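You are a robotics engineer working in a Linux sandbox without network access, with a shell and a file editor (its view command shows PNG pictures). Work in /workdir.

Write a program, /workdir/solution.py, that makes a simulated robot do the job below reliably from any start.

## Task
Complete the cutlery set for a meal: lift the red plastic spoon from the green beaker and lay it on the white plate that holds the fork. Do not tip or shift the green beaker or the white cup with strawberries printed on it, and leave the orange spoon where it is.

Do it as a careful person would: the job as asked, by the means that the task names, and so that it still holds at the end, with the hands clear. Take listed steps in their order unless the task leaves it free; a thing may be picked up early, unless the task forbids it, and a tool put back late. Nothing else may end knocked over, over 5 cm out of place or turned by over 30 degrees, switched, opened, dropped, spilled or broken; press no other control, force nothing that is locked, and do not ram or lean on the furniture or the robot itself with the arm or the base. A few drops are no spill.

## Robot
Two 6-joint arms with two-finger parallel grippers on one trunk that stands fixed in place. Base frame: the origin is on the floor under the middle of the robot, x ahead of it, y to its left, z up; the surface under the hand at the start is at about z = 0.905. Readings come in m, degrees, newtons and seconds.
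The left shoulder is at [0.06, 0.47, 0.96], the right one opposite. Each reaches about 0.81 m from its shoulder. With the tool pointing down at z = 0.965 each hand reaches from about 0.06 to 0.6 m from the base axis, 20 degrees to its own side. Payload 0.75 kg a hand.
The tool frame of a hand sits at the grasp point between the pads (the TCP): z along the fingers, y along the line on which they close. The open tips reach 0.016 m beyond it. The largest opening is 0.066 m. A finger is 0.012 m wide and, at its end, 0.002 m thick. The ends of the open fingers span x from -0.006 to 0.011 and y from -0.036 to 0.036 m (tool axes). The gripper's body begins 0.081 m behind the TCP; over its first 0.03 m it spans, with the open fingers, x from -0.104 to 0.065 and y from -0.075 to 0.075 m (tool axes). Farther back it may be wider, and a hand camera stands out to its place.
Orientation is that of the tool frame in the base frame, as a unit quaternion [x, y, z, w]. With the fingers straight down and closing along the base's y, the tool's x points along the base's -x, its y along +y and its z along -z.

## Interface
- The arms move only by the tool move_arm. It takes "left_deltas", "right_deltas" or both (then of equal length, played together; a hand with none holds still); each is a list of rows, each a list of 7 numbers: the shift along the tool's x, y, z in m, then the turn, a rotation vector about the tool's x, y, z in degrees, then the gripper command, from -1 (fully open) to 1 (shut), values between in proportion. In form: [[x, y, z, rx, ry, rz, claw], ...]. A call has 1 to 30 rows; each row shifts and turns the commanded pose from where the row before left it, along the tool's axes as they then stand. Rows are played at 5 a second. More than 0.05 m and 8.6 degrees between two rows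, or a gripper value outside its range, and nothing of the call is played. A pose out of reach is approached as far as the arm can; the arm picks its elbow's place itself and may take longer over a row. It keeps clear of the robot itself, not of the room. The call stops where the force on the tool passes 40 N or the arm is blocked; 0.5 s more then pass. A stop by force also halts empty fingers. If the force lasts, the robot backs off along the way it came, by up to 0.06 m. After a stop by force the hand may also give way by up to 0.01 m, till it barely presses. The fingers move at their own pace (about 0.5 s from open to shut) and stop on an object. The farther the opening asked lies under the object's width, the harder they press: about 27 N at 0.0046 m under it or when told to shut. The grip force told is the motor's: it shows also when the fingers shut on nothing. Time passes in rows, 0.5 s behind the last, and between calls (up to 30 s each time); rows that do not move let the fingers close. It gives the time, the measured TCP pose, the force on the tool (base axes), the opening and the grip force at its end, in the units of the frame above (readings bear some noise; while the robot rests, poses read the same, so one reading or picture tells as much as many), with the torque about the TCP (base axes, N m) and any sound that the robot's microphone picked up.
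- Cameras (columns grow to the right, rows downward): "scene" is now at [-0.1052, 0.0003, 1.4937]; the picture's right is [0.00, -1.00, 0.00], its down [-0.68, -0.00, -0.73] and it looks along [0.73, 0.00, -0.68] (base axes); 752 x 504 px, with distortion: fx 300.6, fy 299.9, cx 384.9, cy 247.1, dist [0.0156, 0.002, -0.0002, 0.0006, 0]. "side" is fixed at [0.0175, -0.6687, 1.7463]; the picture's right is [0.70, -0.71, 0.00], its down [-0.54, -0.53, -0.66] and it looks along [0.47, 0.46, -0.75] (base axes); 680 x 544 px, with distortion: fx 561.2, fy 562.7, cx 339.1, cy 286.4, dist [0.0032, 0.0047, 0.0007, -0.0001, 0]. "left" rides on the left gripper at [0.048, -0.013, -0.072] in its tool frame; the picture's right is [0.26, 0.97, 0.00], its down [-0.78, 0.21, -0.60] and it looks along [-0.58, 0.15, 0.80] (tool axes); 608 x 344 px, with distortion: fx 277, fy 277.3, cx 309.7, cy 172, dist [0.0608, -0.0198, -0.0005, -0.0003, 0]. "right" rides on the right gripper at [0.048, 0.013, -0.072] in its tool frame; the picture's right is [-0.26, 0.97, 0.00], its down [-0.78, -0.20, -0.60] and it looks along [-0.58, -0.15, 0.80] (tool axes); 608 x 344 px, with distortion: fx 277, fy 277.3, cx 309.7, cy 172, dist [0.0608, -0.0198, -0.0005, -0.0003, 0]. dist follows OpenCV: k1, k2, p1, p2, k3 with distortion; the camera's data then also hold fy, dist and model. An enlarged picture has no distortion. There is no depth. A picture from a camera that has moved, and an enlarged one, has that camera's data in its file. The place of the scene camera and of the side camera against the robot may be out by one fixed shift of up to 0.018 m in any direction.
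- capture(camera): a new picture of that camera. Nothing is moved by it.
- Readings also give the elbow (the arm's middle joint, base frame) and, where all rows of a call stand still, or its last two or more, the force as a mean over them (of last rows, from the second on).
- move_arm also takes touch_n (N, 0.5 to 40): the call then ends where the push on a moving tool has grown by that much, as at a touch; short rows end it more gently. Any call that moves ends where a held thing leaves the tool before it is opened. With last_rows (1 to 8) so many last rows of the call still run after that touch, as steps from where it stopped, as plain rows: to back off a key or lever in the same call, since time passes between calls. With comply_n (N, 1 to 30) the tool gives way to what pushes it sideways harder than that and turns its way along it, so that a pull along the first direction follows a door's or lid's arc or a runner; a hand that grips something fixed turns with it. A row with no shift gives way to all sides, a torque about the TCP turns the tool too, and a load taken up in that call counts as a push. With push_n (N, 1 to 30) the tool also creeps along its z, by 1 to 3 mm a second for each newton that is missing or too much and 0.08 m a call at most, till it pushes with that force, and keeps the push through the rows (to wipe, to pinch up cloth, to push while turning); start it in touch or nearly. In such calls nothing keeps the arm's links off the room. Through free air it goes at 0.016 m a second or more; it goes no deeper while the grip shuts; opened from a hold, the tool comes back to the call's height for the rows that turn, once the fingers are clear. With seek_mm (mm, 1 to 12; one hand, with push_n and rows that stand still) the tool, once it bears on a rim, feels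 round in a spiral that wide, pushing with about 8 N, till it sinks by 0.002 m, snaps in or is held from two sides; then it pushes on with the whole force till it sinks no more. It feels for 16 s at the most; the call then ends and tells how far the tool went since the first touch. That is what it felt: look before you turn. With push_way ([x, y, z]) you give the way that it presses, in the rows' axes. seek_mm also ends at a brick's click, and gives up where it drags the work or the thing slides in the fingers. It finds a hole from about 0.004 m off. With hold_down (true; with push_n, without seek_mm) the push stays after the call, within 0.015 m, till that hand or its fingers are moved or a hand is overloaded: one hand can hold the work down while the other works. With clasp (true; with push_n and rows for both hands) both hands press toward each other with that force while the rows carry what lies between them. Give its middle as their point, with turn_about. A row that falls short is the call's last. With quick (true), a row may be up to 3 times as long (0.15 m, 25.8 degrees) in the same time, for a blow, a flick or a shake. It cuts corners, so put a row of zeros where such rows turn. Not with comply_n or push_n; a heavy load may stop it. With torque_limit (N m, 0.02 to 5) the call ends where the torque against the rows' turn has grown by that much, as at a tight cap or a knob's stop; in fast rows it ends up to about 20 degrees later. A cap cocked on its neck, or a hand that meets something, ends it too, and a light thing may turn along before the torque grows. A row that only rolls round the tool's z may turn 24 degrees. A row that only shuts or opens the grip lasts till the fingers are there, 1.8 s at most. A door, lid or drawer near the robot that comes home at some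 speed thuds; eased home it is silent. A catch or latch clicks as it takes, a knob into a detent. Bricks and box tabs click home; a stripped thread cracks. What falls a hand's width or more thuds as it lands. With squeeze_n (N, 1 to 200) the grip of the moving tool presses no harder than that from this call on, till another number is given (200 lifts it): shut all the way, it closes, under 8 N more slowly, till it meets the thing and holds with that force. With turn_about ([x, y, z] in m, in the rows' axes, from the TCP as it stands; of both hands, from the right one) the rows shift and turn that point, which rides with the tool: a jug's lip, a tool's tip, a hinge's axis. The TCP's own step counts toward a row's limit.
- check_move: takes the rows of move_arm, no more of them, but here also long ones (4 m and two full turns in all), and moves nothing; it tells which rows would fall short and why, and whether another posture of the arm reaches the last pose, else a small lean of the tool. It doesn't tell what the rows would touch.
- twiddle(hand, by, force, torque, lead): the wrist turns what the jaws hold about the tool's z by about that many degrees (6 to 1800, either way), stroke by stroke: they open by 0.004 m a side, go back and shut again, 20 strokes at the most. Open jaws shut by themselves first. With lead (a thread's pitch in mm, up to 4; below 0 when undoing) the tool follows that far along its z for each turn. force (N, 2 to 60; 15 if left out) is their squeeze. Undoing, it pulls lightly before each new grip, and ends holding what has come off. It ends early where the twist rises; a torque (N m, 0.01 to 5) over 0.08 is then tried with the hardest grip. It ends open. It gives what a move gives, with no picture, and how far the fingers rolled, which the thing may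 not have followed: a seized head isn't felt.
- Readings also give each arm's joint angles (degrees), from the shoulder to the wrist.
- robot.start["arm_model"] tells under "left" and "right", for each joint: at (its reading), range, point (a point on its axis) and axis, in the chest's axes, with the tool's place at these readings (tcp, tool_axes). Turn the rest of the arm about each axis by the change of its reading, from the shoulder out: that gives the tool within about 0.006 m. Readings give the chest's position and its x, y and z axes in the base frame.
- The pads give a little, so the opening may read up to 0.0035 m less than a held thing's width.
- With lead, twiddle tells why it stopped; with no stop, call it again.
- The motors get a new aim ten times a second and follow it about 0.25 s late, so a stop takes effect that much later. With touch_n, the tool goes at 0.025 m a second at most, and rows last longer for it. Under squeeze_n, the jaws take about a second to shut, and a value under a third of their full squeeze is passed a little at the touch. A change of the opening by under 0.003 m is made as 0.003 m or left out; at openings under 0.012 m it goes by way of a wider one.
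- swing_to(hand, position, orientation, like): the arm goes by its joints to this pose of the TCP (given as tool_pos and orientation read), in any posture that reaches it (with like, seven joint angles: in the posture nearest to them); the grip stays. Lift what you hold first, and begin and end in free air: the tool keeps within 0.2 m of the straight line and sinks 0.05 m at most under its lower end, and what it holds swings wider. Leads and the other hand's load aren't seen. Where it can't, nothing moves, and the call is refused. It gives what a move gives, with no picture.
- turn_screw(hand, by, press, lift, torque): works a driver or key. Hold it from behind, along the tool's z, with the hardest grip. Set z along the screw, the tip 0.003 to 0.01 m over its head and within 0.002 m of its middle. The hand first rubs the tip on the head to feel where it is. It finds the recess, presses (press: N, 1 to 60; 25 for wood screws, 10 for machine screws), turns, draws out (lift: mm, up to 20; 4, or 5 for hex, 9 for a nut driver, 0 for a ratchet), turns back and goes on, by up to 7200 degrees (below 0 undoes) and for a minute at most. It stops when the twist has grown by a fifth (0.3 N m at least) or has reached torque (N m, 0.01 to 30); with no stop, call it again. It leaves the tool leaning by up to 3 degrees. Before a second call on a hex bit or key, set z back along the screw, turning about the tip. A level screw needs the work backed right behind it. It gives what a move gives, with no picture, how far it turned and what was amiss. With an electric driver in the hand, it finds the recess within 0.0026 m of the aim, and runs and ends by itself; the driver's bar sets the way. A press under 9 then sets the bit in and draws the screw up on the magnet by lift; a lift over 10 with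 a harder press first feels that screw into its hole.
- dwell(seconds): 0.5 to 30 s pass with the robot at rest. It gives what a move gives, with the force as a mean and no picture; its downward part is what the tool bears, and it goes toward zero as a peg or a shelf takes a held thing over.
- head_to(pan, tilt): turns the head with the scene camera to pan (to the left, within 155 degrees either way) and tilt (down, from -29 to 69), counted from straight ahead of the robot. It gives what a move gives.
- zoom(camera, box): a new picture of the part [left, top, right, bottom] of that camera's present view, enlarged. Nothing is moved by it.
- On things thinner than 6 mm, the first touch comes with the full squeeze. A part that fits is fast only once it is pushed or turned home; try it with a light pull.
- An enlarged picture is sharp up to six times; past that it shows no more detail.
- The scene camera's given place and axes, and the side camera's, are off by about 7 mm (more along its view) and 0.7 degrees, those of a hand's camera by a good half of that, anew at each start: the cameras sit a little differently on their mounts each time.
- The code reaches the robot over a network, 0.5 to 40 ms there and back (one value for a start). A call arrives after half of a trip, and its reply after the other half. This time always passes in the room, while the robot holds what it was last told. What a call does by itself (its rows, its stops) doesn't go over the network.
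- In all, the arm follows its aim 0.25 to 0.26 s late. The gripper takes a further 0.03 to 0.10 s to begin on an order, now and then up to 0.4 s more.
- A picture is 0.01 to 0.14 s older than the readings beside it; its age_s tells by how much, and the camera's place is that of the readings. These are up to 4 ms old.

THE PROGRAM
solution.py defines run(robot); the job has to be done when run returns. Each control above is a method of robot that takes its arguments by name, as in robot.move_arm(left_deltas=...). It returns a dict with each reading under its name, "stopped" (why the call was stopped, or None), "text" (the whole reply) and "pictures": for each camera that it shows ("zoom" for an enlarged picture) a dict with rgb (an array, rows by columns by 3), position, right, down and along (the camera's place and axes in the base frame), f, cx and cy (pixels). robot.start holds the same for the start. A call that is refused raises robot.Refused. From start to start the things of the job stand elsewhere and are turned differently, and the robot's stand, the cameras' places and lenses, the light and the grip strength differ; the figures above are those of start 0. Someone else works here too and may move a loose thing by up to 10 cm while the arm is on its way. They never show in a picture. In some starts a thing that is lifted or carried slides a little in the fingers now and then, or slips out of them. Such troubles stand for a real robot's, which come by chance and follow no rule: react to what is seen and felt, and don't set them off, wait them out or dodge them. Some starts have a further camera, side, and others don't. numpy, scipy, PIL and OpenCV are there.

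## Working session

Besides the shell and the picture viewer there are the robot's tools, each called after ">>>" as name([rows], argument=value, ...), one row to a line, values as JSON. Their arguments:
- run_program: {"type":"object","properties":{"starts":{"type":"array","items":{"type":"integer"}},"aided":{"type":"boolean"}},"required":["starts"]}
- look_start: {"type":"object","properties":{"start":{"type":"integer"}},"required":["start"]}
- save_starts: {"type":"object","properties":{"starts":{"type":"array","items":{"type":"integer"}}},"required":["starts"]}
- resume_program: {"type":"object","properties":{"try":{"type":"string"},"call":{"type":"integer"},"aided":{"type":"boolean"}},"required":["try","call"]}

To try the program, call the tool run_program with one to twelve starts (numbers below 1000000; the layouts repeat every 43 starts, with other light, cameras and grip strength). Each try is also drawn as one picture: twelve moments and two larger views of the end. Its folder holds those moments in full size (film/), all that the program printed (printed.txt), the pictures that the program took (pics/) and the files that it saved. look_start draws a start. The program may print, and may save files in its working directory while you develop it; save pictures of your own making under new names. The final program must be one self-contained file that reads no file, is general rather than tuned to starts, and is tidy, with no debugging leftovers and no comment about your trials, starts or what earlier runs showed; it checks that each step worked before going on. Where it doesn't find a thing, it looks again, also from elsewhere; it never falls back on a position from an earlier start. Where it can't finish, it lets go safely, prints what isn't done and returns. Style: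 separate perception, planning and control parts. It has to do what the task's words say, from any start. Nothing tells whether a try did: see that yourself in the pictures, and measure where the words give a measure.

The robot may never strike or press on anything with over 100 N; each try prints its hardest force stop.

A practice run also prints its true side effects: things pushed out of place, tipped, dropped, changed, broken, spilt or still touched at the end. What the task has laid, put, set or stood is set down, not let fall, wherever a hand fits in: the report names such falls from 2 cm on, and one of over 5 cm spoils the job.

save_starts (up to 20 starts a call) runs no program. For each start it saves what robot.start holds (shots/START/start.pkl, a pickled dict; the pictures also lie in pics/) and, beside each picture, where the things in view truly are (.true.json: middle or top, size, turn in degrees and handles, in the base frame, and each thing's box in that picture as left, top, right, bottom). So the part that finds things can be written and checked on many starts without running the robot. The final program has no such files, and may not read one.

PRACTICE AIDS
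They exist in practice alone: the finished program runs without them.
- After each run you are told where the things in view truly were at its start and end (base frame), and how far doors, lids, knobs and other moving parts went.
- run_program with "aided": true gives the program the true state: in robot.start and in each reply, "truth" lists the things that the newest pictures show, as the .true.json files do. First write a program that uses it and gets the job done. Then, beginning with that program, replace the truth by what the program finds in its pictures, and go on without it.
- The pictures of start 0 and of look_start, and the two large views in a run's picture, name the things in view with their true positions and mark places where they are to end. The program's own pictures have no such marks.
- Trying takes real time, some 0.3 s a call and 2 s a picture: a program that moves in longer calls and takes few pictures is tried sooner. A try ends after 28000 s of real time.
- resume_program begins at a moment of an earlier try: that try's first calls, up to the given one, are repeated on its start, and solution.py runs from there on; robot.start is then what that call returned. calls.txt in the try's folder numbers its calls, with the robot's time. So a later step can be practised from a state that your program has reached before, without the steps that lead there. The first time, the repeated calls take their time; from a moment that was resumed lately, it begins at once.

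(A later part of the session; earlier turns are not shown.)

```bash
cd /workdir; for i in 1 2 4; do python3 -c "
import json
for c in ('scene','side'):
  print(c)
  for t in json.load(open('shots/$i/pics/000_%s.true.json'%c))['things']: print(t)
"; done
cat > dev/mont.py <<'E'
import sys,pickle,numpy as np,cv2
cam=sys.argv[1]; ids=[int(a) for a in sys.argv[3:]]
ims=[]
for i in ids:
    s=pickle.load(open(f'shots/{i}/start.pkl','rb'))
    im=s['pictures'][cam]['rgb'][:,:,::-1].copy()
    cv2.putText(im,str(i),(5,25),0,0.9,(0,255,255),2)
    ims.append(im)
while len(ims)%2: ims.append(ims[0]*0)
cv2.imwrite(sys.argv[2],np.vstack([np.hstack(ims[k:k+2]) for k in range(0,len(ims),2)]))
E
python3 dev/mont.py side dev/m1.png 1 2 3 4 5 6; python3 dev/mont.py scene dev/m2.png 1 2 3 4 5 6
```

```text
scene
{'name': 'baby spoon', 'centre': [0.642, -0.112, 0.993], 'size': [0.026, 0.147, 0.006], 'yaw': 9.0, 'tilt': 0, 'foot_top_z': [0.99, 0.996], 'box': [409, 195, 453, 201]}
{'name': 'dinner plate', 'centre': [0.61, 0.15, 0.914], 'size': [0.25, 0.25, 0.019], 'yaw': 90.0, 'tilt': 0, 'foot_top_z': [0.905, 0.924], 'box': [307, 199, 388, 250]}
{'name': 'green beaker', 'centre': [0.636, -0.076, 0.948], 'size': [0.07, 0.067, 0.085], 'yaw': 9.0, 'tilt': 0, 'foot_top_z': [0.905, 0.99], 'box': [411, 193, 434, 228]}
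{'name': 'strawberry print pot', 'centre': [0.613, -0.348, 0.955], 'size': [0.098, 0.096, 0.1], 'yaw': -159.0, 'tilt': 0, 'foot_top_z': [0.905, 1.005], 'box': [497, 194, 535, 234]}
{'name': 'fork', 'centre': [0.574, 0.198, 0.919], 'size': [0.025, 0.19, 0.004], 'yaw': 89.0, 'tilt': 5, 'foot_top_z': [0.91, 0.929], 'box': [319, 213, 339, 250]}
{'name': 'baby spoon', 'centre': [0.603, -0.321, 0.977], 'size': [0.026, 0.147, 0.006], 'yaw': -159.0, 'tilt': 66, 'foot_top_z': [0.909, 1.046], 'box': [503, 192, 509, 206]}
side
{'name': 'baby spoon', 'centre': [0.642, -0.112, 0.993], 'size': [0.026, 0.147, 0.006], 'yaw': 9.0, 'tilt': 0, 'foot_top_z': [0.99, 0.996], 'box': [381, 288, 423, 361]}
{'name': 'dinner plate', 'centre': [0.61, 0.15, 0.914], 'size': [0.25, 0.25, 0.019], 'yaw': 90.0, 'tilt': 0, 'foot_top_z': [0.905, 0.924], 'box': [383, 201, 522, 299]}
{'name': 'green beaker', 'centre': [0.636, -0.076, 0.948], 'size': [0.07, 0.067, 0.085], 'yaw': 9.0, 'tilt': 0, 'foot_top_z': [0.905, 0.99], 'box': [386, 291, 432, 356]}
{'name': 'strawberry print pot', 'centre': [0.613, -0.348, 0.955], 'size': [0.098, 0.096, 0.1], 'yaw': -159.0, 'tilt': 0, 'foot_top_z': [0.905, 1.005], 'box': [264, 395, 337, 492]}
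{'name': 'fork', 'centre': [0.574, 0.198, 0.919], 'size': [0.025, 0.19, 0.004], 'yaw': 89.0, 'tilt': 5, 'foot_top_z': [0.91, 0.929], 'box': [398, 201, 493, 250]}
{'name': 'baby spoon', 'centre': [0.603, -0.321, 0.977], 'size': [0.026, 0.147, 0.006], 'yaw': -159.0, 'tilt': 66, 'foot_top_z': [0.909, 1.046], 'box': [293, 372, 314, 455]}
scene
{'name': 'baby spoon', 'centre': [0.45, 0.029, 0.993], 'size': [0.026, 0.147, 0.006], 'yaw': 178.0, 'tilt': 0, 'foot_top_z': [0.99, 0.996], 'box': [391, 172, 460, 185]}
{'name': 'dinner plate', 'centre': [0.56, 0.2, 0.914], 'size': [0.25, 0.25, 0.019], 'yaw': 90.0, 'tilt': 0, 'foot_top_z': [0.905, 0.924], 'box': [311, 136, 409, 200]}
{'name': 'green beaker', 'centre': [0.449, -0.008, 0.948], 'size': [0.07, 0.067, 0.085], 'yaw': 178.0, 'tilt': 0, 'foot_top_z': [0.905, 0.99], 'box': [426, 171, 458, 219]}
{'name': 'strawberry print pot', 'centre': [0.524, -0.157, 0.955], 'size': [0.098, 0.096, 0.1], 'yaw': 176.0, 'tilt': 0, 'foot_top_z': [0.905, 1.005], 'box': [481, 150, 530, 208]}
{'name': 'baby spoon', 'centre': [0.526, -0.129, 0.977], 'size': [0.026, 0.147, 0.006], 'yaw': 176.0, 'tilt': 66, 'foot_top_z': [0.909, 1.046]}
{'name': 'fork', 'centre': [0.524, 0.248, 0.919], 'size': [0.025, 0.19, 0.004], 'yaw': 89.0, 'tilt': 5, 'foot_top_z': [0.91, 0.929], 'box': [321, 152, 350, 198]}
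side
{'name': 'baby spoon', 'centre': [0.45, 0.029, 0.993], 'size': [0.026, 0.147, 0.006], 'yaw': 178.0, 'tilt': 0, 'foot_top_z': [0.99, 0.996], 'box': [264, 253, 339, 330]}
{'name': 'dinner plate', 'centre': [0.56, 0.2, 0.914], 'size': [0.25, 0.25, 0.019], 'yaw': 90.0, 'tilt': 0, 'foot_top_z': [0.905, 0.924], 'box': [166, 385, 430, 575]}
{'name': 'green beaker', 'centre': [0.449, -0.008, 0.948], 'size': [0.07, 0.067, 0.085], 'yaw': 178.0, 'tilt': 0, 'foot_top_z': [0.905, 0.99], 'box': [255, 258, 315, 346]}
{'name': 'strawberry print pot', 'centre': [0.524, -0.157, 0.955], 'size': [0.098, 0.096, 0.1], 'yaw': 176.0, 'tilt': 0, 'foot_top_z': [0.905, 1.005], 'box': [130, 206, 219, 312]}
{'name': 'baby spoon', 'centre': [0.526, -0.129, 0.977], 'size': [0.026, 0.147, 0.006], 'yaw': 176.0, 'tilt': 66, 'foot_top_z': [0.909, 1.046], 'box': [176, 221, 189, 246]}
{'name': 'fork', 'centre': [0.524, 0.248, 0.919], 'size': [0.025, 0.19, 0.004], 'yaw': 89.0, 'tilt': 5, 'foot_top_z': [0.91, 0.929], 'box': [268, 441, 447, 559]}
scene
{'name': 'baby spoon', 'centre': [0.537, -0.03, 0.993], 'size': [0.026, 0.147, 0.006], 'yaw': -61.0, 'tilt': 0, 'foot_top_z': [0.99, 0.996], 'box': [409, 216, 442, 253]}
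{'name': 'dinner plate', 'centre': [0.56, 0.2, 0.914], 'size': [0.25, 0.25, 0.019], 'yaw': 90.0, 'tilt': 0, 'foot_top_z': [0.905, 0.924], 'box': [294, 218, 385, 276]}
{'name': 'green beaker', 'centre': [0.569, -0.012, 0.948], 'size': [0.07, 0.067, 0.085], 'yaw': -61.0, 'tilt': 0, 'foot_top_z': [0.905, 0.99], 'box': [404, 219, 431, 258]}
{'name': 'strawberry print pot', 'centre': [0.583, -0.172, 0.955], 'size': [0.098, 0.096, 0.1], 'yaw': 138.0, 'tilt': 0, 'foot_top_z': [0.905, 1.005], 'box': [457, 212, 501, 263]}
{'name': 'used green bowl', 'centre': [0.29, -0.81, 0.936], 'size': [0.144, 0.14, 0.061], 'yaw': 130.0, 'tilt': 0, 'foot_top_z': [0.905, 0.966]}
{'name': 'fork', 'centre': [0.524, 0.248, 0.919], 'size': [0.025, 0.19, 0.004], 'yaw': 89.0, 'tilt': 5, 'foot_top_z': [0.91, 0.929], 'box': [304, 232, 331, 276]}
{'name': 'dishwasher program dial', 'centre': [0.102, -0.681, 0.777], 'handles': [[0.102, -0.678, 0.777]], 'moves': 'turns', 'axis': [0.0, -1.0, 0.0], 'pivot': [0.102, -0.692, 0.777], 'now': 0.0, 'shut_open': [0.0, 240.0]}
{'name': 'used side plate', 'centre': [0.04, -0.85, 0.914], 'size': [0.2, 0.2, 0.019], 'yaw': 130.0, 'tilt': 0, 'foot_top_z': [0.905, 0.924]}
{'name': 'batter jug', 'centre': [0.756, -0.6, 0.965], 'size': [0.14, 0.1, 0.12], 'yaw': -100.0, 'tilt': 0, 'foot_top_z': [0.905, 1.025], 'handles': [[0.745, -0.663, 0.973]], 'box': [587, 180, 655, 231]}
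{'name': 'measuring jug', 'centre': [0.742, -0.82, 0.975], 'size': [0.151, 0.11, 0.14], 'yaw': 150.0, 'tilt': 0, 'foot_top_z': [0.905, 1.045], 'handles': [[0.683, -0.785, 0.985]], 'box': [672, 176, 753, 237]}
side
{'name': 'baby spoon', 'centre': [0.537, -0.03, 0.993], 'size': [0.026, 0.147, 0.006], 'yaw': -61.0, 'tilt': 0, 'foot_top_z': [0.99, 0.996], 'box': [446, 308, 533, 336]}
{'name': 'dinner plate', 'centre': [0.56, 0.2, 0.914], 'size': [0.25, 0.25, 0.019], 'yaw': 90.0, 'tilt': 0, 'foot_top_z': [0.905, 0.924], 'box': [512, 278, 651, 362]}
{'name': 'green beaker', 'centre': [0.569, -0.012, 0.948], 'size': [0.07, 0.067, 0.085], 'yaw': -61.0, 'tilt': 0, 'foot_top_z': [0.905, 0.99], 'box': [486, 317, 531, 378]}
{'name': 'strawberry print pot', 'centre': [0.583, -0.172, 0.955], 'size': [0.098, 0.096, 0.1], 'yaw': 138.0, 'tilt': 0, 'foot_top_z': [0.905, 1.005], 'box': [407, 343, 476, 430]}
{'name': 'used green bowl', 'centre': [0.29, -0.81, 0.936], 'size': [0.144, 0.14, 0.061], 'yaw': 130.0, 'tilt': 0, 'foot_top_z': [0.905, 0.966], 'box': [-20, 395, 19, 478]}
{'name': 'fork', 'centre': [0.524, 0.248, 0.919], 'size': [0.025, 0.19, 0.004], 'yaw': 89.0, 'tilt': 5, 'foot_top_z': [0.91, 0.929], 'box': [541, 271, 621, 330]}
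{'name': 'dishwasher program dial', 'centre': [0.102, -0.681, 0.777], 'handles': [[0.102, -0.678, 0.777]], 'moves': 'turns', 'axis': [0.0, -1.0, 0.0], 'pivot': [0.102, -0.692, 0.777], 'now': 0.0, 'shut_open': [0.0, 240.0], 'box': [62, 393, 71, 412]}
{'name': 'used side plate', 'centre': [0.04, -0.85, 0.914], 'size': [0.2, 0.2, 0.019], 'yaw': 130.0, 'tilt': 0, 'foot_top_z': [0.905, 0.924], 'box': [-20, 344, -10, 371]}
{'name': 'batter jug', 'centre': [0.756, -0.6, 0.965], 'size': [0.14, 0.1, 0.12], 'yaw': -100.0, 'tilt': 0, 'foot_top_z': [0.905, 1.025], 'handles': [[0.745, -0.663, 0.973]], 'box': [221, 557, 292, 575]}
{'name': 'measuring jug', 'centre': [0.742, -0.82, 0.975], 'size': [0.151, 0.11, 0.14], 'yaw': 150.0, 'tilt': 0, 'foot_top_z': [0.905, 1.045], 'handles': [[0.683, -0.785, 0.985]]}
```

View /workdir/dev/m1.png

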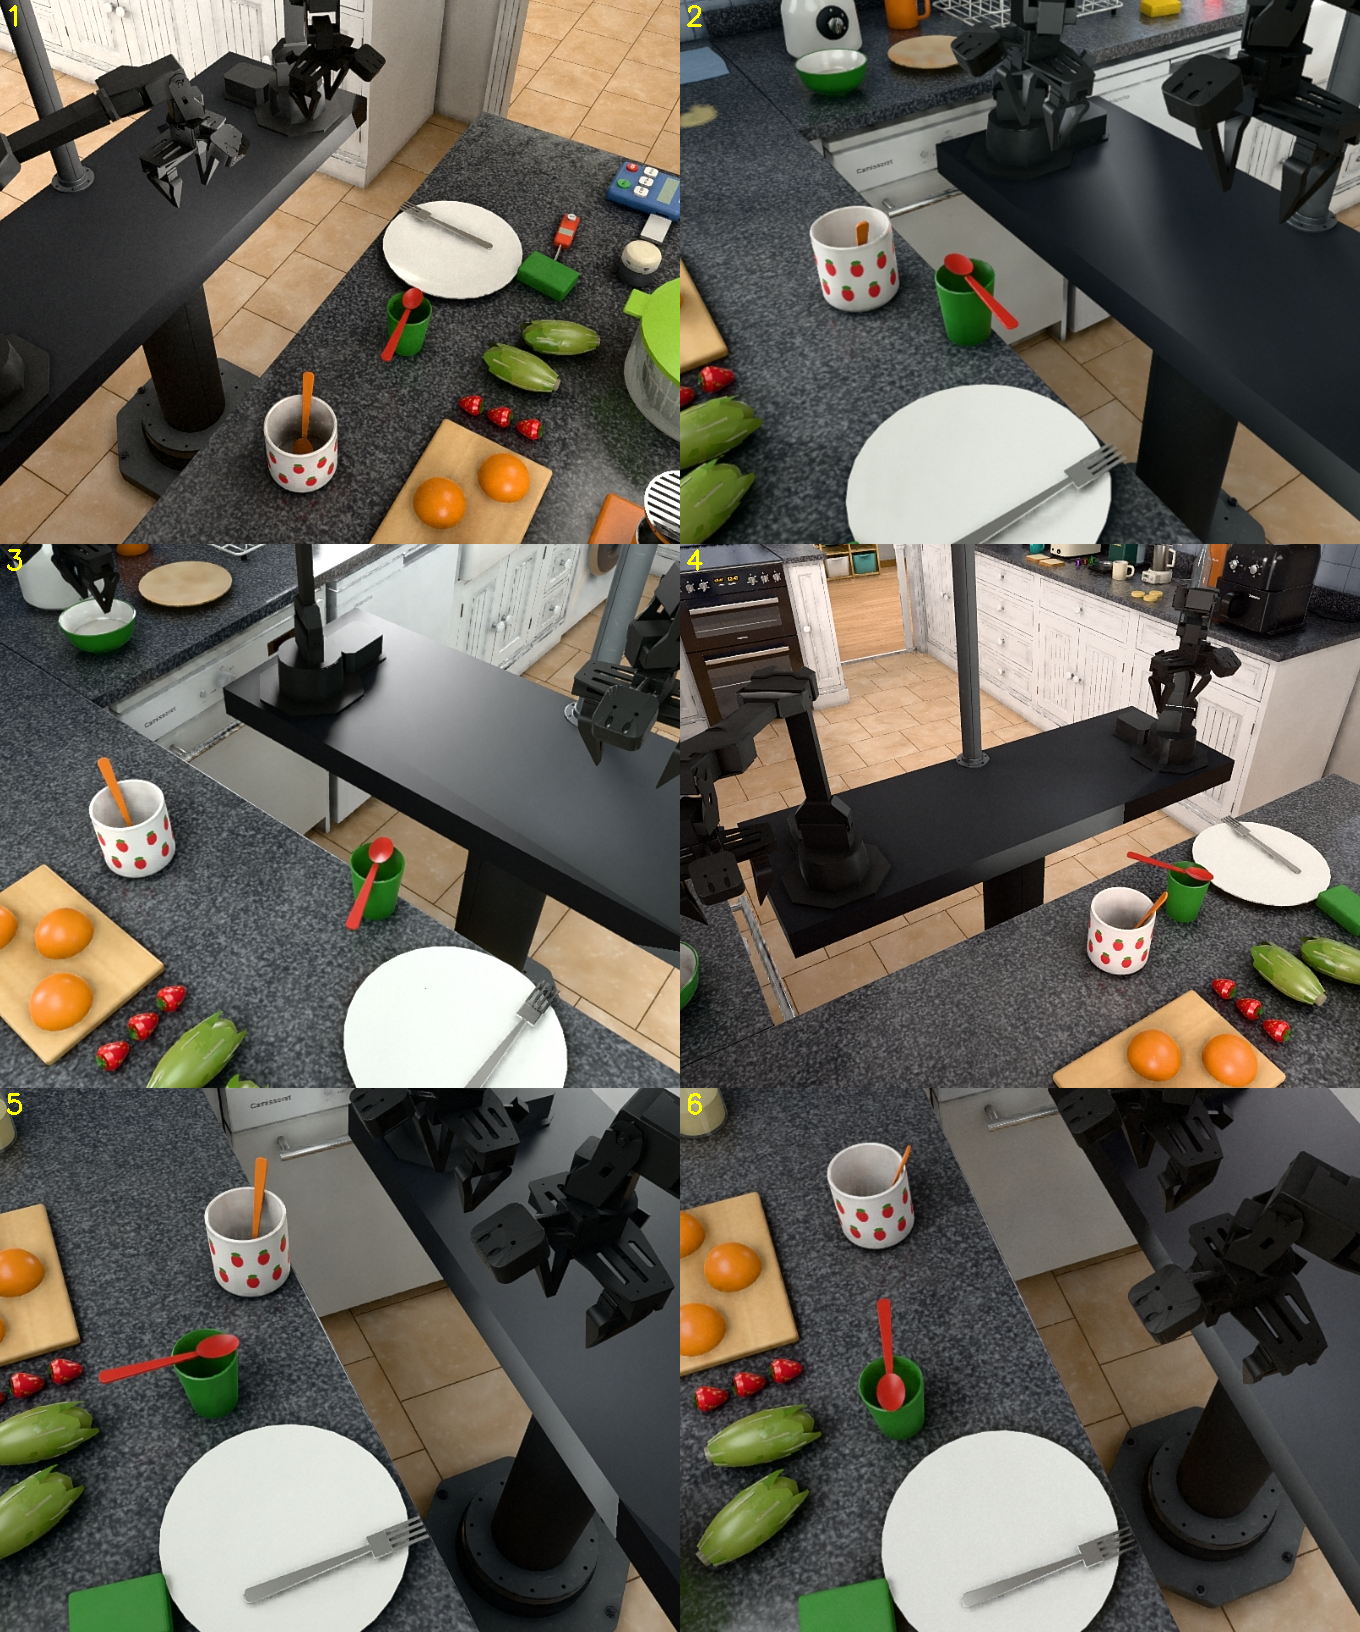

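View /workdir/dev/m2.png

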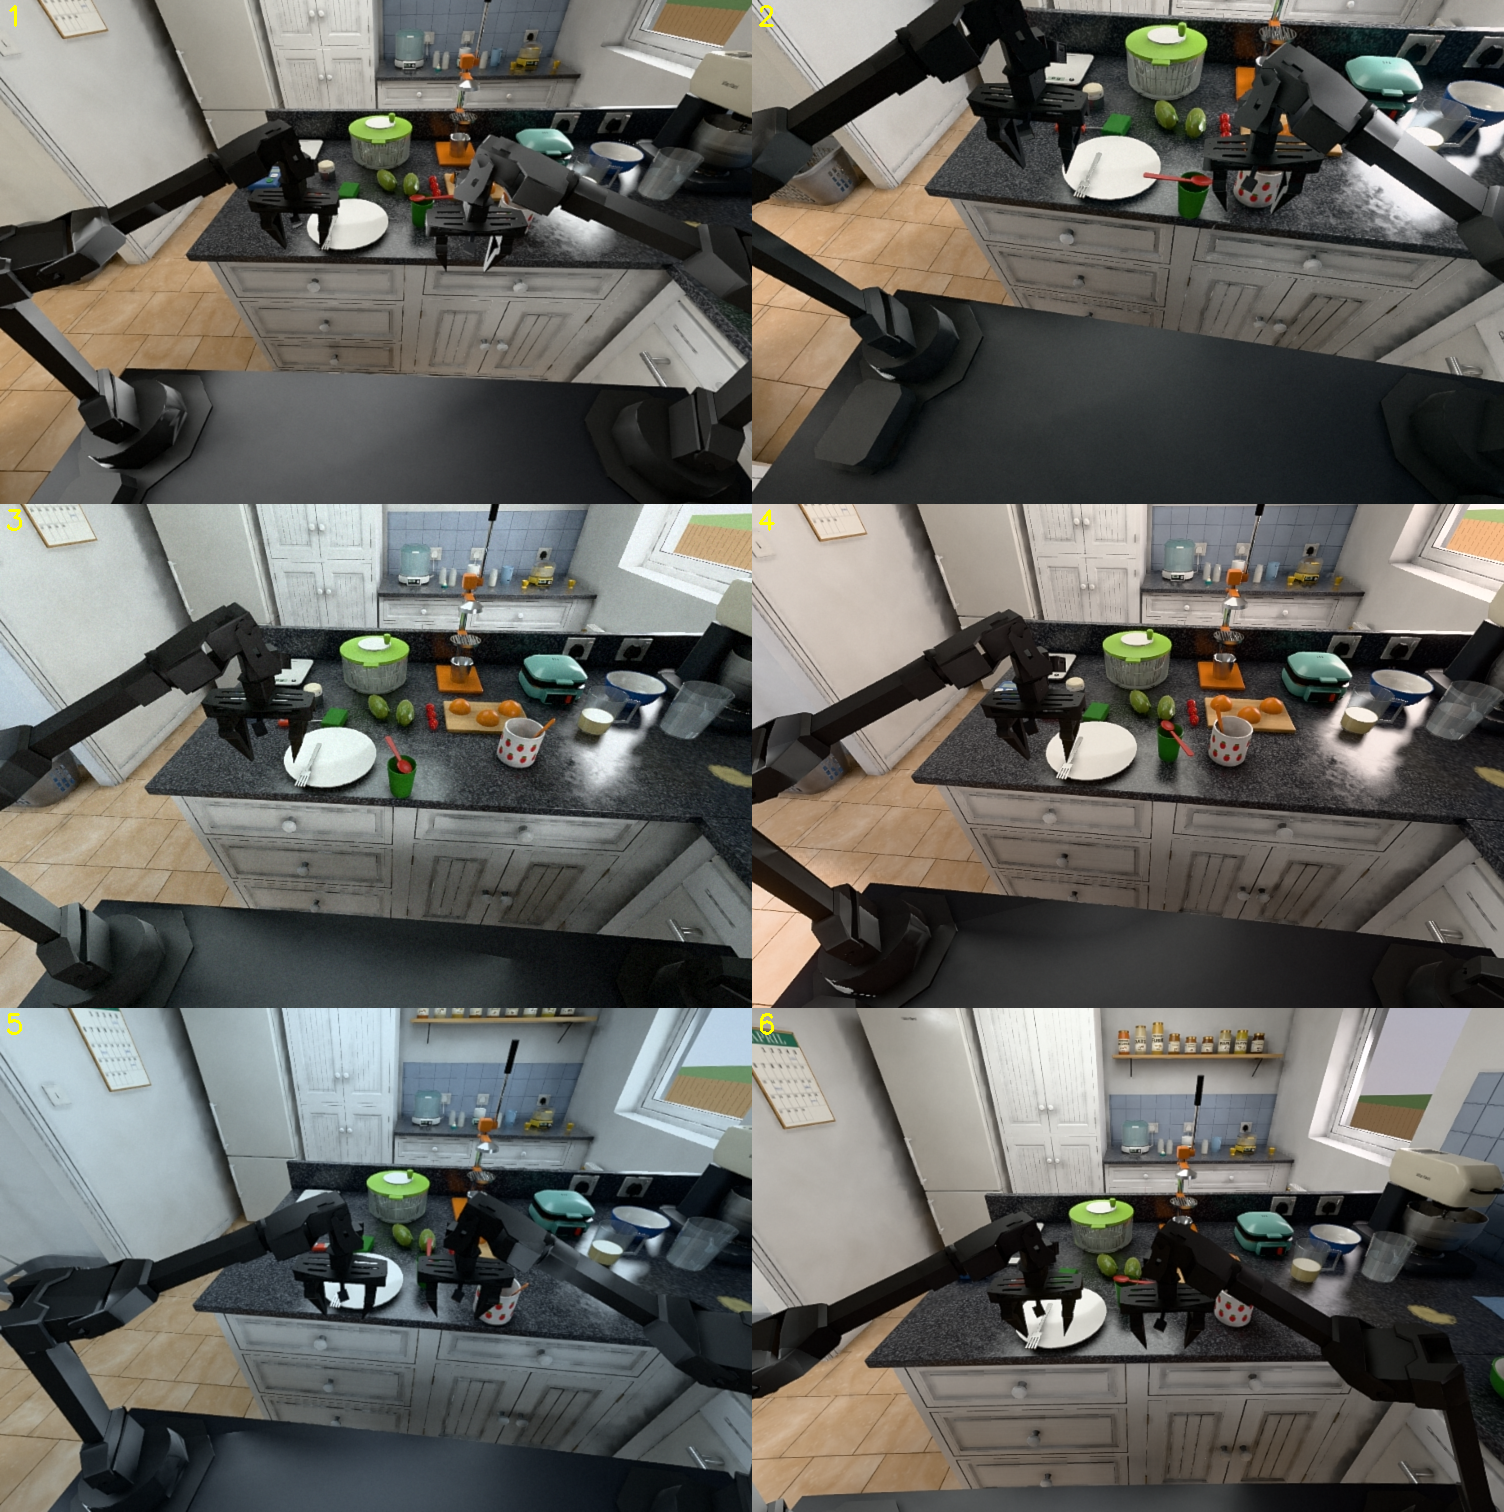

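>>> save_starts(starts=[40,41,42,43,44,45,46,47,48,49,50,51,52,53,54,55,56,57,58,59])

```text
shots/40: start.pkl, pics/000_scene.true.json, pics/000_right.true.json, pics/000_left.true.json, pics/000_side.true.json
shots/41: start.pkl, pics/000_scene.true.json, pics/000_right.true.json, pics/000_left.true.json, pics/000_side.true.json
shots/42: start.pkl, pics/000_scene.true.json, pics/000_right.true.json, pics/000_left.true.json, pics/000_side.true.json
shots/43: start.pkl, pics/000_scene.true.json, pics/000_right.true.json, pics/000_left.true.json, pics/000_side.true.json
shots/44: start.pkl, pics/000_scene.true.json, pics/000_right.true.json, pics/000_left.true.json, pics/000_side.true.json
shots/45: start.pkl, pics/000_scene.true.json, pics/000_right.true.json, pics/000_left.true.json, pics/000_side.true.json
shots/46: start.pkl, pics/000_scene.true.json, pics/000_right.true.json, pics/000_left.true.json, pics/000_side.true.json
shots/47: start.pkl, pics/000_scene.true.json, pics/000_right.true.json, pics/000_left.true.json, pics/000_side.true.json
shots/48: start.pkl, pics/000_scene.true.json, pics/000_right.true.json, pics/000_left.true.json, pics/000_side.true.json
shots/49: start.pkl, pics/000_scene.true.json, pics/000_right.true.json, pics/000_left.true.json, pics/000_side.true.json
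shots/50: start.pkl, pics/000_scene.true.json, pics/000_right.true.json, pics/000_left.true.json, pics/000_side.true.json
shots/51: start.pkl, pics/000_scene.true.json, pics/000_right.true.json, pics/000_left.true.json, pics/000_side.true.json
shots/52: start.pkl, pics/000_scene.true.json, pics/000_right.true.json, pics/000_left.true.json, pics/000_side.true.json
shots/53: start.pkl, pics/000_scene.true.json, pics/000_right.true.json, pics/000_left.true.json, pics/000_side.true.json
shots/54: start.pkl, pics/000_scene.true.json, pics/000_right.true.json, pics/000_left.true.json, pics/000_side.true.json
shots/55: start.pkl, pics/000_scene.true.json, pics/000_right.true.json, pics/000_left.true.json, pics/000_side.true.json
shots/56: start.pkl, pics/000_scene.true.json, pics/000_right.true.json, pics/000_left.true.json, pics/000_side.true.json
shots/57: start.pkl, pics/000_scene.true.json, pics/000_right.true.json, pics/000_left.true.json, pics/000_side.true.json
shots/58: start.pkl, pics/000_scene.true.json, pics/000_right.true.json, pics/000_left.true.json, pics/000_side.true.json
shots/59: start.pkl, pics/000_scene.true.json, pics/000_right.true.json, pics/000_left.true.json, pics/000_side.true.json
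```

```bash
cd /workdir; cat > dev/truth.py <<'E'
import pickle,json,glob,os,sys,numpy as np
def load(i):
    s=pickle.load(open(f'/workdir/shots/{i}/start.pkl','rb'))
    T={}
    for f in glob.glob(f'/workdir/shots/{i}/pics/*.true.json'):
        for t in json.load(open(f))['things']:
            n=t['name']
            if n=='baby spoon': n='red' if t['tilt']<30 else 'orange'
            T[n]=t
    return s,T
def ids(): return sorted(int(os.path.basename(p)) for p in glob.glob('/workdir/shots/*'))
if __name__=='__main__':
  for i in ids():
    s,T=load(i)
    sp=np.array(T['red']['centre'][:2]);bk=np.array(T['green beaker']['centre'][:2]);pl=np.array(T['dinner plate']['centre'][:2]);pot=np.array(T['strawberry print pot']['centre'][:2])
    d=sp-bk; h=np.degrees(np.arctan2(d[1],d[0])); u=d/np.linalg.norm(d)
    g=bk+u*0.07
    L=np.array([.06,.47]);R=np.array([.06,-.47])
    print(f"{i:2d} side={'side' in s['pictures']:d} bk{bk} hdl{h:6.0f} off{np.linalg.norm(d):.3f} pl{pl} pot{pot} dpot{np.linalg.norm(pot-bk):.2f} | grasp L{np.linalg.norm(g-L):.2f} R{np.linalg.norm(g-R):.2f} | plate L{np.linalg.norm(pl-L):.2f} R{np.linalg.norm(pl-R):.2f}")
E
python3 dev/truth.py
```

```text
 0 side=1 bk[ 0.506 -0.084] hdl     9 off0.036 pl[0.61 0.2 ] pot[ 0.587 -0.281] dpot0.21 | grasp L0.75 R0.65 | plate L0.61 R0.87
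 1 side=1 bk[ 0.636 -0.076] hdl   -81 off0.036 pl[0.61 0.15] pot[ 0.613 -0.348] dpot0.27 | grasp L0.85 R0.67 | plate L0.64 R0.83
 2 side=1 bk[ 0.449 -0.008] hdl    88 off0.037 pl[0.56 0.2 ] pot[ 0.524 -0.157] dpot0.17 | grasp L0.57 R0.66 | plate L0.57 R0.84
 3 side=1 bk[0.455 0.004] hdl    22 off0.037 pl[0.56 0.2 ] pot[ 0.601 -0.309] dpot0.35 | grasp L0.64 R0.68 | plate L0.57 R0.84
 4 side=1 bk[ 0.569 -0.012] hdl  -151 off0.037 pl[0.56 0.2 ] pot[ 0.583 -0.172] dpot0.16 | grasp L0.68 R0.62 | plate L0.57 R0.84
 5 side=1 bk[ 0.578 -0.043] hdl    -3 off0.037 pl[0.56 0.15] pot[ 0.474 -0.217] dpot0.20 | grasp L0.78 R0.72 | plate L0.59 R0.80
 6 side=1 bk[0.618 0.018] hdl  -103 off0.037 pl[0.56 0.2 ] pot[ 0.562 -0.282] dpot0.31 | grasp L0.75 R0.69 | plate L0.57 R0.84
 7 side=1 bk[0.466 0.008] hdl  -172 off0.037 pl[0.56 0.2 ] pot[ 0.537 -0.244] dpot0.26 | grasp L0.58 R0.58 | plate L0.57 R0.84
 8 side=1 bk[0.613 0.01 ] hdl  -144 off0.037 pl[0.61 0.25] pot[ 0.549 -0.109] dpot0.14 | grasp L0.71 R0.66 | plate L0.59 R0.91
 9 side=1 bk[ 0.538 -0.092] hdl  -149 off0.037 pl[0.61 0.15] pot[ 0.638 -0.254] dpot0.19 | grasp L0.73 R0.54 | plate L0.64 R0.83
10 side=1 bk[0.661 0.014] hdl   174 off0.037 pl[0.56 0.2 ] pot[ 0.484 -0.112] dpot0.22 | grasp L0.70 R0.72 | plate L0.57 R0.84
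11 side=1 bk[ 0.662 -0.104] hdl    84 off0.037 pl[0.61 0.15] pot[ 0.648 -0.359] dpot0.26 | grasp L0.79 R0.75 | plate L0.64 R0.83
12 side=1 bk[ 0.614 -0.009] hdl  -145 off0.037 pl[0.61 0.2 ] pot[ 0.627 -0.149] dpot0.14 | grasp L0.72 R0.65 | plate L0.61 R0.87
13 side=1 bk[ 0.625 -0.057] hdl  -139 off0.037 pl[0.61 0.15] pot[ 0.654 -0.316] dpot0.26 | grasp L0.77 R0.63 | plate L0.64 R0.83
14 side=1 bk[ 0.519 -0.046] hdl   -35 off0.037 pl[0.56 0.15] pot[ 0.48  -0.212] dpot0.17 | grasp L0.76 R0.64 | plate L0.59 R0.80
15 side=1 bk[ 0.495 -0.034] hdl  -131 off0.037 pl[0.56 0.2 ] pot[ 0.523 -0.245] dpot0.21 | grasp L0.68 R0.55 | plate L0.57 R0.84
16 side=1 bk[ 0.601 -0.086] hdl   147 off0.037 pl[0.56 0.15] pot[ 0.603 -0.34 ] dpot0.25 | grasp L0.71 R0.64 | plate L0.59 R0.80
17 side=1 bk[ 0.511 -0.084] hdl  -125 off0.037 pl[0.56 0.15] pot[ 0.472 -0.305] dpot0.22 | grasp L0.74 R0.53 | plate L0.59 R0.80
18 side=1 bk[ 0.562 -0.055] hdl    38 off0.037 pl[0.56 0.2 ] pot[ 0.564 -0.282] dpot0.23 | grasp L0.74 R0.72 | plate L0.57 R0.84
19 side=1 bk[ 0.619 -0.088] hdl   -16 off0.037 pl[0.61 0.15] pot[ 0.654 -0.22 ] dpot0.14 | grasp L0.85 R0.72 | plate L0.64 R0.83
20 side=1 bk[ 0.693 -0.148] hdl    27 off0.037 pl[0.61 0.05] pot[ 0.653 -0.36 ] dpot0.22 | grasp L0.91 R0.78 | plate L0.69 R0.76
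21 side=1 bk[ 0.7   -0.099] hdl   -87 off0.037 pl[0.61 0.15] pot[ 0.573 -0.31 ] dpot0.25 | grasp L0.91 R0.71 | plate L0.64 R0.83
22 side=1 bk[0.523 0.018] hdl   -74 off0.036 pl[0.61 0.2 ] pot[ 0.596 -0.152] dpot0.19 | grasp L0.71 R0.64 | plate L0.61 R0.87
23 side=1 bk[ 0.624 -0.01 ] hdl   -92 off0.037 pl[0.56 0.2 ] pot[ 0.483 -0.194] dpot0.23 | grasp L0.79 R0.68 | plate L0.57 R0.84
24 side=1 bk[ 0.635 -0.095] hdl    57 off0.037 pl[0.56 0.15] pot[ 0.506 -0.343] dpot0.28 | grasp L0.79 R0.75 | plate L0.59 R0.80
25 side=1 bk[ 0.53  -0.098] hdl   -99 off0.037 pl[0.61 0.15] pot[ 0.654 -0.161] dpot0.14 | grasp L0.79 R0.55 | plate L0.64 R0.83
26 side=1 bk[0.566 0.011] hdl  -145 off0.037 pl[0.66 0.2 ] pot[ 0.732 -0.144] dpot0.23 | grasp L0.67 R0.63 | plate L0.66 R0.90
27 side=1 bk[ 0.572 -0.033] hdl    96 off0.037 pl[0.61 0.15] pot[ 0.6   -0.323] dpot0.29 | grasp L0.67 R0.71 | plate L0.64 R0.83
28 side=1 bk[ 0.469 -0.036] hdl   166 off0.037 pl[0.56 0.2 ] pot[ 0.482 -0.198] dpot0.16 | grasp L0.60 R0.57 | plate L0.57 R0.84
29 side=1 bk[ 0.484 -0.07 ] hdl    40 off0.038 pl[0.56 0.2 ] pot[ 0.618 -0.135] dpot0.15 | grasp L0.69 R0.65 | plate L0.57 R0.84
30 side=1 bk[ 0.469 -0.046] hdl    63 off0.037 pl[0.56 0.2 ] pot[ 0.587 -0.315] dpot0.29 | grasp L0.63 R0.66 | plate L0.57 R0.84
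31 side=1 bk[ 0.61  -0.062] hdl    17 off0.037 pl[0.56 0.15] pot[ 0.474 -0.332] dpot0.30 | grasp L0.80 R0.75 | plate L0.59 R0.80
32 side=1 bk[ 0.532 -0.177] hdl   172 off0.037 pl[0.56 0.2 ] pot[ 0.521 -0.309] dpot0.13 | grasp L0.75 R0.50 | plate L0.57 R0.84
33 side=1 bk[ 0.551 -0.063] hdl   -88 off0.037 pl[0.61 0.2 ] pot[ 0.664 -0.216] dpot0.19 | grasp L0.78 R0.60 | plate L0.61 R0.87
34 side=1 bk[ 0.638 -0.04 ] hdl   -41 off0.037 pl[0.56 0.15] pot[ 0.489 -0.333] dpot0.33 | grasp L0.84 R0.74 | plate L0.59 R0.80
35 side=1 bk[ 0.453 -0.096] hdl   112 off0.037 pl[0.56 0.15] pot[ 0.624 -0.343] dpot0.30 | grasp L0.62 R0.57 | plate L0.59 R0.80
36 side=1 bk[ 0.692 -0.171] hdl  -155 off0.038 pl[0.61 0.15] pot[ 0.569 -0.354] dpot0.22 | grasp L0.88 R0.63 | plate L0.64 R0.83
37 side=1 bk[ 0.525 -0.071] hdl   104 off0.037 pl[0.56 0.2 ] pot[ 0.593 -0.191] dpot0.14 | grasp L0.65 R0.65 | plate L0.57 R0.84
38 side=1 bk[ 0.63  -0.077] hdl   -22 off0.037 pl[0.61 0.15] pot[ 0.557 -0.296] dpot0.23 | grasp L0.86 R0.73 | plate L0.64 R0.83
39 side=1 bk[ 0.468 -0.019] hdl   164 off0.037 pl[0.56 0.2 ] pot[ 0.608 -0.297] dpot0.31 | grasp L0.58 R0.58 | plate L0.57 R0.84
40 side=1 bk[ 0.548 -0.062] hdl    79 off0.037 pl[0.56 0.2 ] pot[ 0.564 -0.248] dpot0.19 | grasp L0.68 R0.69 | plate L0.57 R0.84
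41 side=1 bk[ 0.562 -0.097] hdl   -47 off0.037 pl[0.61 0.2 ] pot[ 0.582 -0.266] dpot0.17 | grasp L0.83 R0.64 | plate L0.61 R0.87
42 side=1 bk[ 0.495 -0.068] hdl    -6 off0.037 pl[0.56 0.15] pot[ 0.526 -0.243] dpot0.18 | grasp L0.74 R0.64 | plate L0.59 R0.80
43 side=1 bk[ 0.506 -0.084] hdl     9 off0.036 pl[0.61 0.2 ] pot[ 0.587 -0.281] dpot0.21 | grasp L0.75 R0.65 | plate L0.61 R0.87
44 side=1 bk[ 0.636 -0.076] hdl   -81 off0.036 pl[0.61 0.15] pot[ 0.613 -0.348] dpot0.27 | grasp L0.85 R0.67 | plate L0.64 R0.83
45 side=1 bk[ 0.449 -0.008] hdl    88 off0.037 pl[0.56 0.2 ] pot[ 0.524 -0.157] dpot0.17 | grasp L0.57 R0.66 | plate L0.57 R0.84
46 side=1 bk[0.455 0.004] hdl    22 off0.037 pl[0.56 0.2 ] pot[ 0.601 -0.309] dpot0.35 | grasp L0.64 R0.68 | plate L0.57 R0.84
47 side=1 bk[ 0.569 -0.012] hdl  -151 off0.037 pl[0.56 0.2 ] pot[ 0.583 -0.172] dpot0.16 | grasp L0.68 R0.62 | plate L0.57 R0.84
48 side=1 bk[ 0.578 -0.043] hdl    -5 off0.037 pl[0.56 0.15] pot[ 0.474 -0.217] dpot0.20 | grasp L0.78 R0.72 | plate L0.59 R0.80
49 side=1 bk[0.618 0.018] hdl  -103 off0.037 pl[0.56 0.2 ] pot[ 0.562 -0.282] dpot0.31 | grasp L0.75 R0.69 | plate L0.57 R0.84
50 side=1 bk[0.466 0.008] hdl  -172 off0.037 pl[0.56 0.2 ] pot[ 0.537 -0.244] dpot0.26 | grasp L0.58 R0.58 | plate L0.57 R0.84
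51 side=1 bk[0.613 0.01 ] hdl  -144 off0.037 pl[0.61 0.25] pot[ 0.549 -0.109] dpot0.14 | grasp L0.71 R0.66 | plate L0.59 R0.91
52 side=1 bk[ 0.538 -0.092] hdl  -149 off0.037 pl[0.61 0.15] pot[ 0.638 -0.254] dpot0.19 | grasp L0.73 R0.54 | plate L0.64 R0.83
53 side=1 bk[0.661 0.014] hdl   175 off0.037 pl[0.56 0.2 ] pot[ 0.484 -0.112] dpot0.22 | grasp L0.70 R0.72 | plate L0.57 R0.84
54 side=1 bk[ 0.662 -0.104] hdl    84 off0.037 pl[0.61 0.15] pot[ 0.648 -0.359] dpot0.26 | grasp L0.79 R0.75 | plate L0.64 R0.83
55 side=1 bk[ 0.614 -0.009] hdl  -145 off0.037 pl[0.61 0.2 ] pot[ 0.627 -0.149] dpot0.14 | grasp L0.72 R0.65 | plate L0.61 R0.87
56 side=1 bk[ 0.625 -0.057] hdl  -139 off0.037 pl[0.61 0.15] pot[ 0.654 -0.316] dpot0.26 | grasp L0.77 R0.63 | plate L0.64 R0.83
57 side=1 bk[ 0.519 -0.046] hdl   -35 off0.037 pl[0.56 0.15] pot[ 0.48  -0.212] dpot0.17 | grasp L0.76 R0.64 | plate L0.59 R0.80
58 side=1 bk[ 0.495 -0.034] hdl  -131 off0.037 pl[0.56 0.2 ] pot[ 0.523 -0.245] dpot0.21 | grasp L0.68 R0.55 | plate L0.57 R0.84
59 side=1 bk[ 0.601 -0.086] hdl   146 off0.037 pl[0.56 0.15] pot[ 0.603 -0.34 ] dpot0.25 | grasp L0.71 R0.64 | plate L0.59 R0.80
```

```bash
cd /workdir; cat > solution.py <<'E'
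import numpy as np, pickle, os
from scipy.spatial.transform import Rotation as Rot
LOG=[]
def keep(tag,r):
    LOG.append((tag,r)); return r
def pose(r,h): return np.array(r[h+'_tool_pos']), Rot.from_quat(r[h+'_orientation'])
def ori(head,pitch,roll):
    return Rot.from_euler('ZYZ',[head,90+pitch,roll],degrees=True)
def run(robot):
    print(os.getcwd(), os.listdir('.'))
    keep('start',robot.start)
    print([k for k in robot.start], [m for m in dir(robot) if not m.startswith('_')])
    for k in range(2):
        r=keep('zero',robot.move_arm(right_deltas=[[0,0,0,0,0,0,-1]]*2)); print(r['right_tool_pos'],r['right_orientation'],r['time_s'], list(r['pictures']))
    print(r['text'])
    r=keep('head',robot.head_to(pan=-5,tilt=40)); print(r['time_s'], list(r['pictures']))
    p=r['pictures'].get('scene') or robot.capture(camera='scene')['pictures']['scene']
    def proj(p,X):
        d=np.array(X)-p['position']; return p['cx']+p['f']*d@p['right']/(d@p['along']), p['cy']+p['f']*d@p['down']/(d@p['along'])
    def zoom(X,w,tag):
        u,v=proj(p,X); r=keep(tag,robot.zoom(camera='scene',box=[int(u-w),int(v-w*.67),int(u+w),int(v+w*.67)])); return r
    r=zoom([.53,-.08,.96],62,'zoom_spoon'); print(r['text'], {k:(v.shape if k=='rgb' else v) for k,v in r['pictures']['zoom'].items()})
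    zoom([.61,.2,.91],62,'zoom_plate')
    for pos,o in [((.35,-.2,1.2),(40,90,40)),((.35,-.2,1.2),(90,0,0)),((.35,-.2,1.2),(90,0,90)),((.35,-.2,1.2),(40,90,130)),((.44,-.11,1.13),(40,85,30)),((.48,-.14,1.10),(40,70,0)),((.52,-.13,1.12),(40,60,170)),((.5,-.15,1.08),(40,40,90))]:
        try:
            r=keep('swing',robot.swing_to(hand='right',position=list(pos),orientation=list(ori(*o).as_quat())))
        except robot.Refused as e:
            print('refused',pos,o,e); continue
        P,R=pose(r,'right')
        print(pos,o,'->',P-pos,np.round((ori(*o).inv()*R).as_rotvec(degrees=True),1),r['right_joint angles'],r['time_s'],r['stopped'],r['right_contact_force'])
        keep('cap',robot.capture(camera='right'))
        zoom(P-R.apply([0,0,.06]),95,'zoom_grip')
    for d in [(0,0,-.02),(0,0,.02),(.003,0,0),(.003,0,0),(.003,0,0),(0,.003,0),(0,.003,0),(0,.003,0),(0,-.003,0),(0,-.003,0),(0,-.003,0)]:
        r=keep('step',robot.move_arm(right_deltas=[list(d)+[0,0,0,-1]]))
        P2,R2=pose(r,'right'); print(d,np.round(R.inv().apply(P2-P),4),np.round((R.inv()*R2).as_rotvec(degrees=True),1),r['time_s']); P,R=P2,R2
    for g in (-.5,0,.5,1,-1):
        r=keep('grip',robot.move_arm(right_deltas=[[0]*6+[g]])); print(g,r['right_opening'],r['right_finger_force'],r['time_s'])
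    print(robot.check_move(right_deltas=[[0,0,.3,0,0,0,-1]])['text'])
    pickle.dump(LOG,open('log.pkl','wb'))
E
```

```text
(no output)
```

>>> run_program(starts=[0], aided=true)

```text
start 0: the program ran to its end; ended at 32 s after 45 calls; force stops 0; side effects: none; picture: runs/004_start0/film.png
truly, at the start (base frame, m): baby spoon middle [0.542, -0.078, 0.993], turned 100.0 degrees; dinner plate middle [0.61, 0.2, 0.914], turned 90.0 degrees; green beaker middle [0.506, -0.084, 0.948], turned 100.0 degrees; strawberry print pot middle [0.587, -0.281, 0.955], turned -137.0 degrees; used green bowl middle [0.34, -0.81, 0.936], turned 130.0 degrees; fork middle [0.574, 0.248, 0.919], turned 89.0 degrees; dishwasher power button middle [0.212, -0.69, 0.771], slid to -0.0 (shut 0.0, open 0.002)
truly, at the end (base frame, m): baby spoon middle [0.542, -0.078, 0.993], turned 100.0 degrees; dinner plate middle [0.61, 0.2, 0.914], turned 90.0 degrees; green beaker middle [0.506, -0.084, 0.948], turned 100.0 degrees; strawberry print pot middle [0.587, -0.281, 0.955], turned -137.0 degrees; baby spoon middle [0.568, -0.26, 0.977], turned -137.0 degrees; fork middle [0.574, 0.248, 0.919], turned 89.0 degrees; strawberry middle [0.779, -0.088, 0.919], turned 90.0 degrees; orange half middle [0.81, -0.26, 0.937], turned 90.0 degrees; strawberry middle [0.824, -0.085, 0.919], turned 90.0 degrees; lettuce heart middle [0.82, 0.0, 0.932], turned 90.0 degrees; beech chopping board middle [0.84, -0.26, 0.912], turned 90.0 degrees; orange half middle [0.87, -0.18, 0.937], turned 90.0 degrees; strawberry middle [0.869, -0.082, 0.919], turned 90.0 degrees; inner bench cabinet drawer middle [0.689, -0.33, 0.749], slid to 0.0 (shut 0.0, open 0.38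); orange half middle [0.87, -0.34, 0.937], turned 90.0 degrees; lettuce heart middle [0.85, 0.09, 0.932], turned 115.0 degrees
truly, parts that move: dishwasher power button slides from 0 (shut) to 2 (open) mm: -0 at the start, -0 to -0 on the way, -0 at the end; inner bench cabinet drawer slides from 0 (shut) to 380 (open) mm: 0 at the start, 0 to 0 on the way, 0 at the end
 z of: [210.0, -130.0]
chest position: [0.0001, -0.0001, 0.9602]
chest axes: [[1.0, 0.0, 0.0], [0.0, 1.0, 0.0], [0.0, 0.0, 1.0]]
head pan, tilt: [0.2, 43.2]
2.9 []
6.05 times; it has an f, cx and cy of its own {'position': array([-0.1023, -0.0091,  1.4996]), 'right': array([-0.0866, -0.9962,  0.    ]), 'down': array([-0.6395,  0.0556, -0.7668]), 'along': array([ 0.7639, -0.0664, -0.6419]), 'f': 1819.8, 'cx': 345.1, 'cy': 243.3, 'age_s': 0.04, 'rgb': (503, 752, 3)}
(0.35, -0.2, 1.2) (40, 90, 40) -> [ 0.002   0.0003 -0.0051] [ 0.3  0.5 -0.1] [42.8, 18.7, 0.0, 36.9, 0.1, 125.1, 42.6] 5.2 None [-18.0, -16.8, -22.7]
(0.35, -0.2, 1.2) (90, 0, 0) -> [ 0.0051  0.0024 -0.0115] [-0.7  0.9  1.6] [13.7, -8.3, 0.0, 112.6, 92.3, 77.2, -102.8] 7.8 None [15.4, 3.1, 2.7]
(0.35, -0.2, 1.2) (90, 0, 90) -> [ 0.0057  0.0019 -0.011 ] [0.6 0.2 1.1] [13.7, -8.5, 0.0, 112.8, 92.6, 76.8, -13.5] 9.6 None [14.9, 1.7, 3.2]
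(0.35, -0.2, 1.2) (40, 90, 130) -> [ 0.0013  0.0003 -0.0047] [ 0.7 -0.4 -0.3] [42.7, 18.9, 0.0, 36.5, 0.4, 125.5, 132.6] 12.2 None [-17.8, -17.0, -23.0]
refused (0.44, -0.11, 1.13) (40, 85, 30) it found no way there; nothing moved
(0.48, -0.14, 1.1) (40, 70, 0) -> [-0.001   0.0015 -0.0025] [0.  0.5 0.3] [38.1, 24.3, 0.0, 50.8, 0.6, 85.4, -1.7] 14.7 None [2.8, 2.6, 7.4]
(0.52, -0.13, 1.12) (40, 60, 170) -> [-0.001   0.0004 -0.0092] [ 0.2 -1.1 -0.2] [35.9, 26.6, 0.0, 47.0, 2.0, 77.6, 165.7] 17.5 None [-4.7, -2.4, -1.2]
(0.5, -0.15, 1.08) (40, 40, 90) -> [ 0.0032  0.0029 -0.0217] [2.5 0.1 0.3] [34.6, 9.1, 0.0, 91.1, 7.9, 32.7, 80.0] 19.4 None [16.7, 11.1, 3.6]
(0, 0, -0.02) [ 0.0012  0.0017 -0.0198] [-0.7 -0.1 -0.3] 20.1
(0, 0, 0.02) [-0.0008  0.0023  0.0065] [-0.4 -0.  -0.1] 20.9
(0.003, 0, 0) [0.0017 0.0009 0.0003] [-0.1  0.1  0.2] 21.6
(0.003, 0, 0) [0.0024 0.0005 0.    ] [-0.  -0.1 -0. ] 22.3
(0.003, 0, 0) [0.0027 0.0003 0.0003] [ 0.1 -0.  -0.1] 23.0
(0, 0.003, 0) [ 0.0007  0.0016 -0.0005] [-0.2  0.1  0.1] 23.7
(0, 0.003, 0) [-0.0001  0.0031 -0.0007] [0. 0. 0.] 24.4
(0, 0.003, 0) [0.0005 0.0027 0.0005] [-0.  -0.1  0.1] 25.1
(0, -0.003, 0) [0.0004 0.0003 0.    ] [-0.1  0.1 -0.1] 25.8
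(0, -0.003, 0) [-0.     -0.0014  0.0008] [ 0.1 -0.1  0.1] 26.5
(0, -0.003, 0) [ 0.     -0.0063  0.0031] [ 0.3  0.  -0. ] 27.2
-0.5 0.0501 0.0 28.1
0 0.033 0.0 29.0
0.5 0.0171 0.0 29.9
1 0.0 21.4 30.8
-1 0.0658 0.1 31.9
right hand would fall short: row 1 (row 1: joint 2 at its end (1 is at the shoulder); short by 0.022 m and 0.0 degrees; no clear posture reaches the last pose from here)
```

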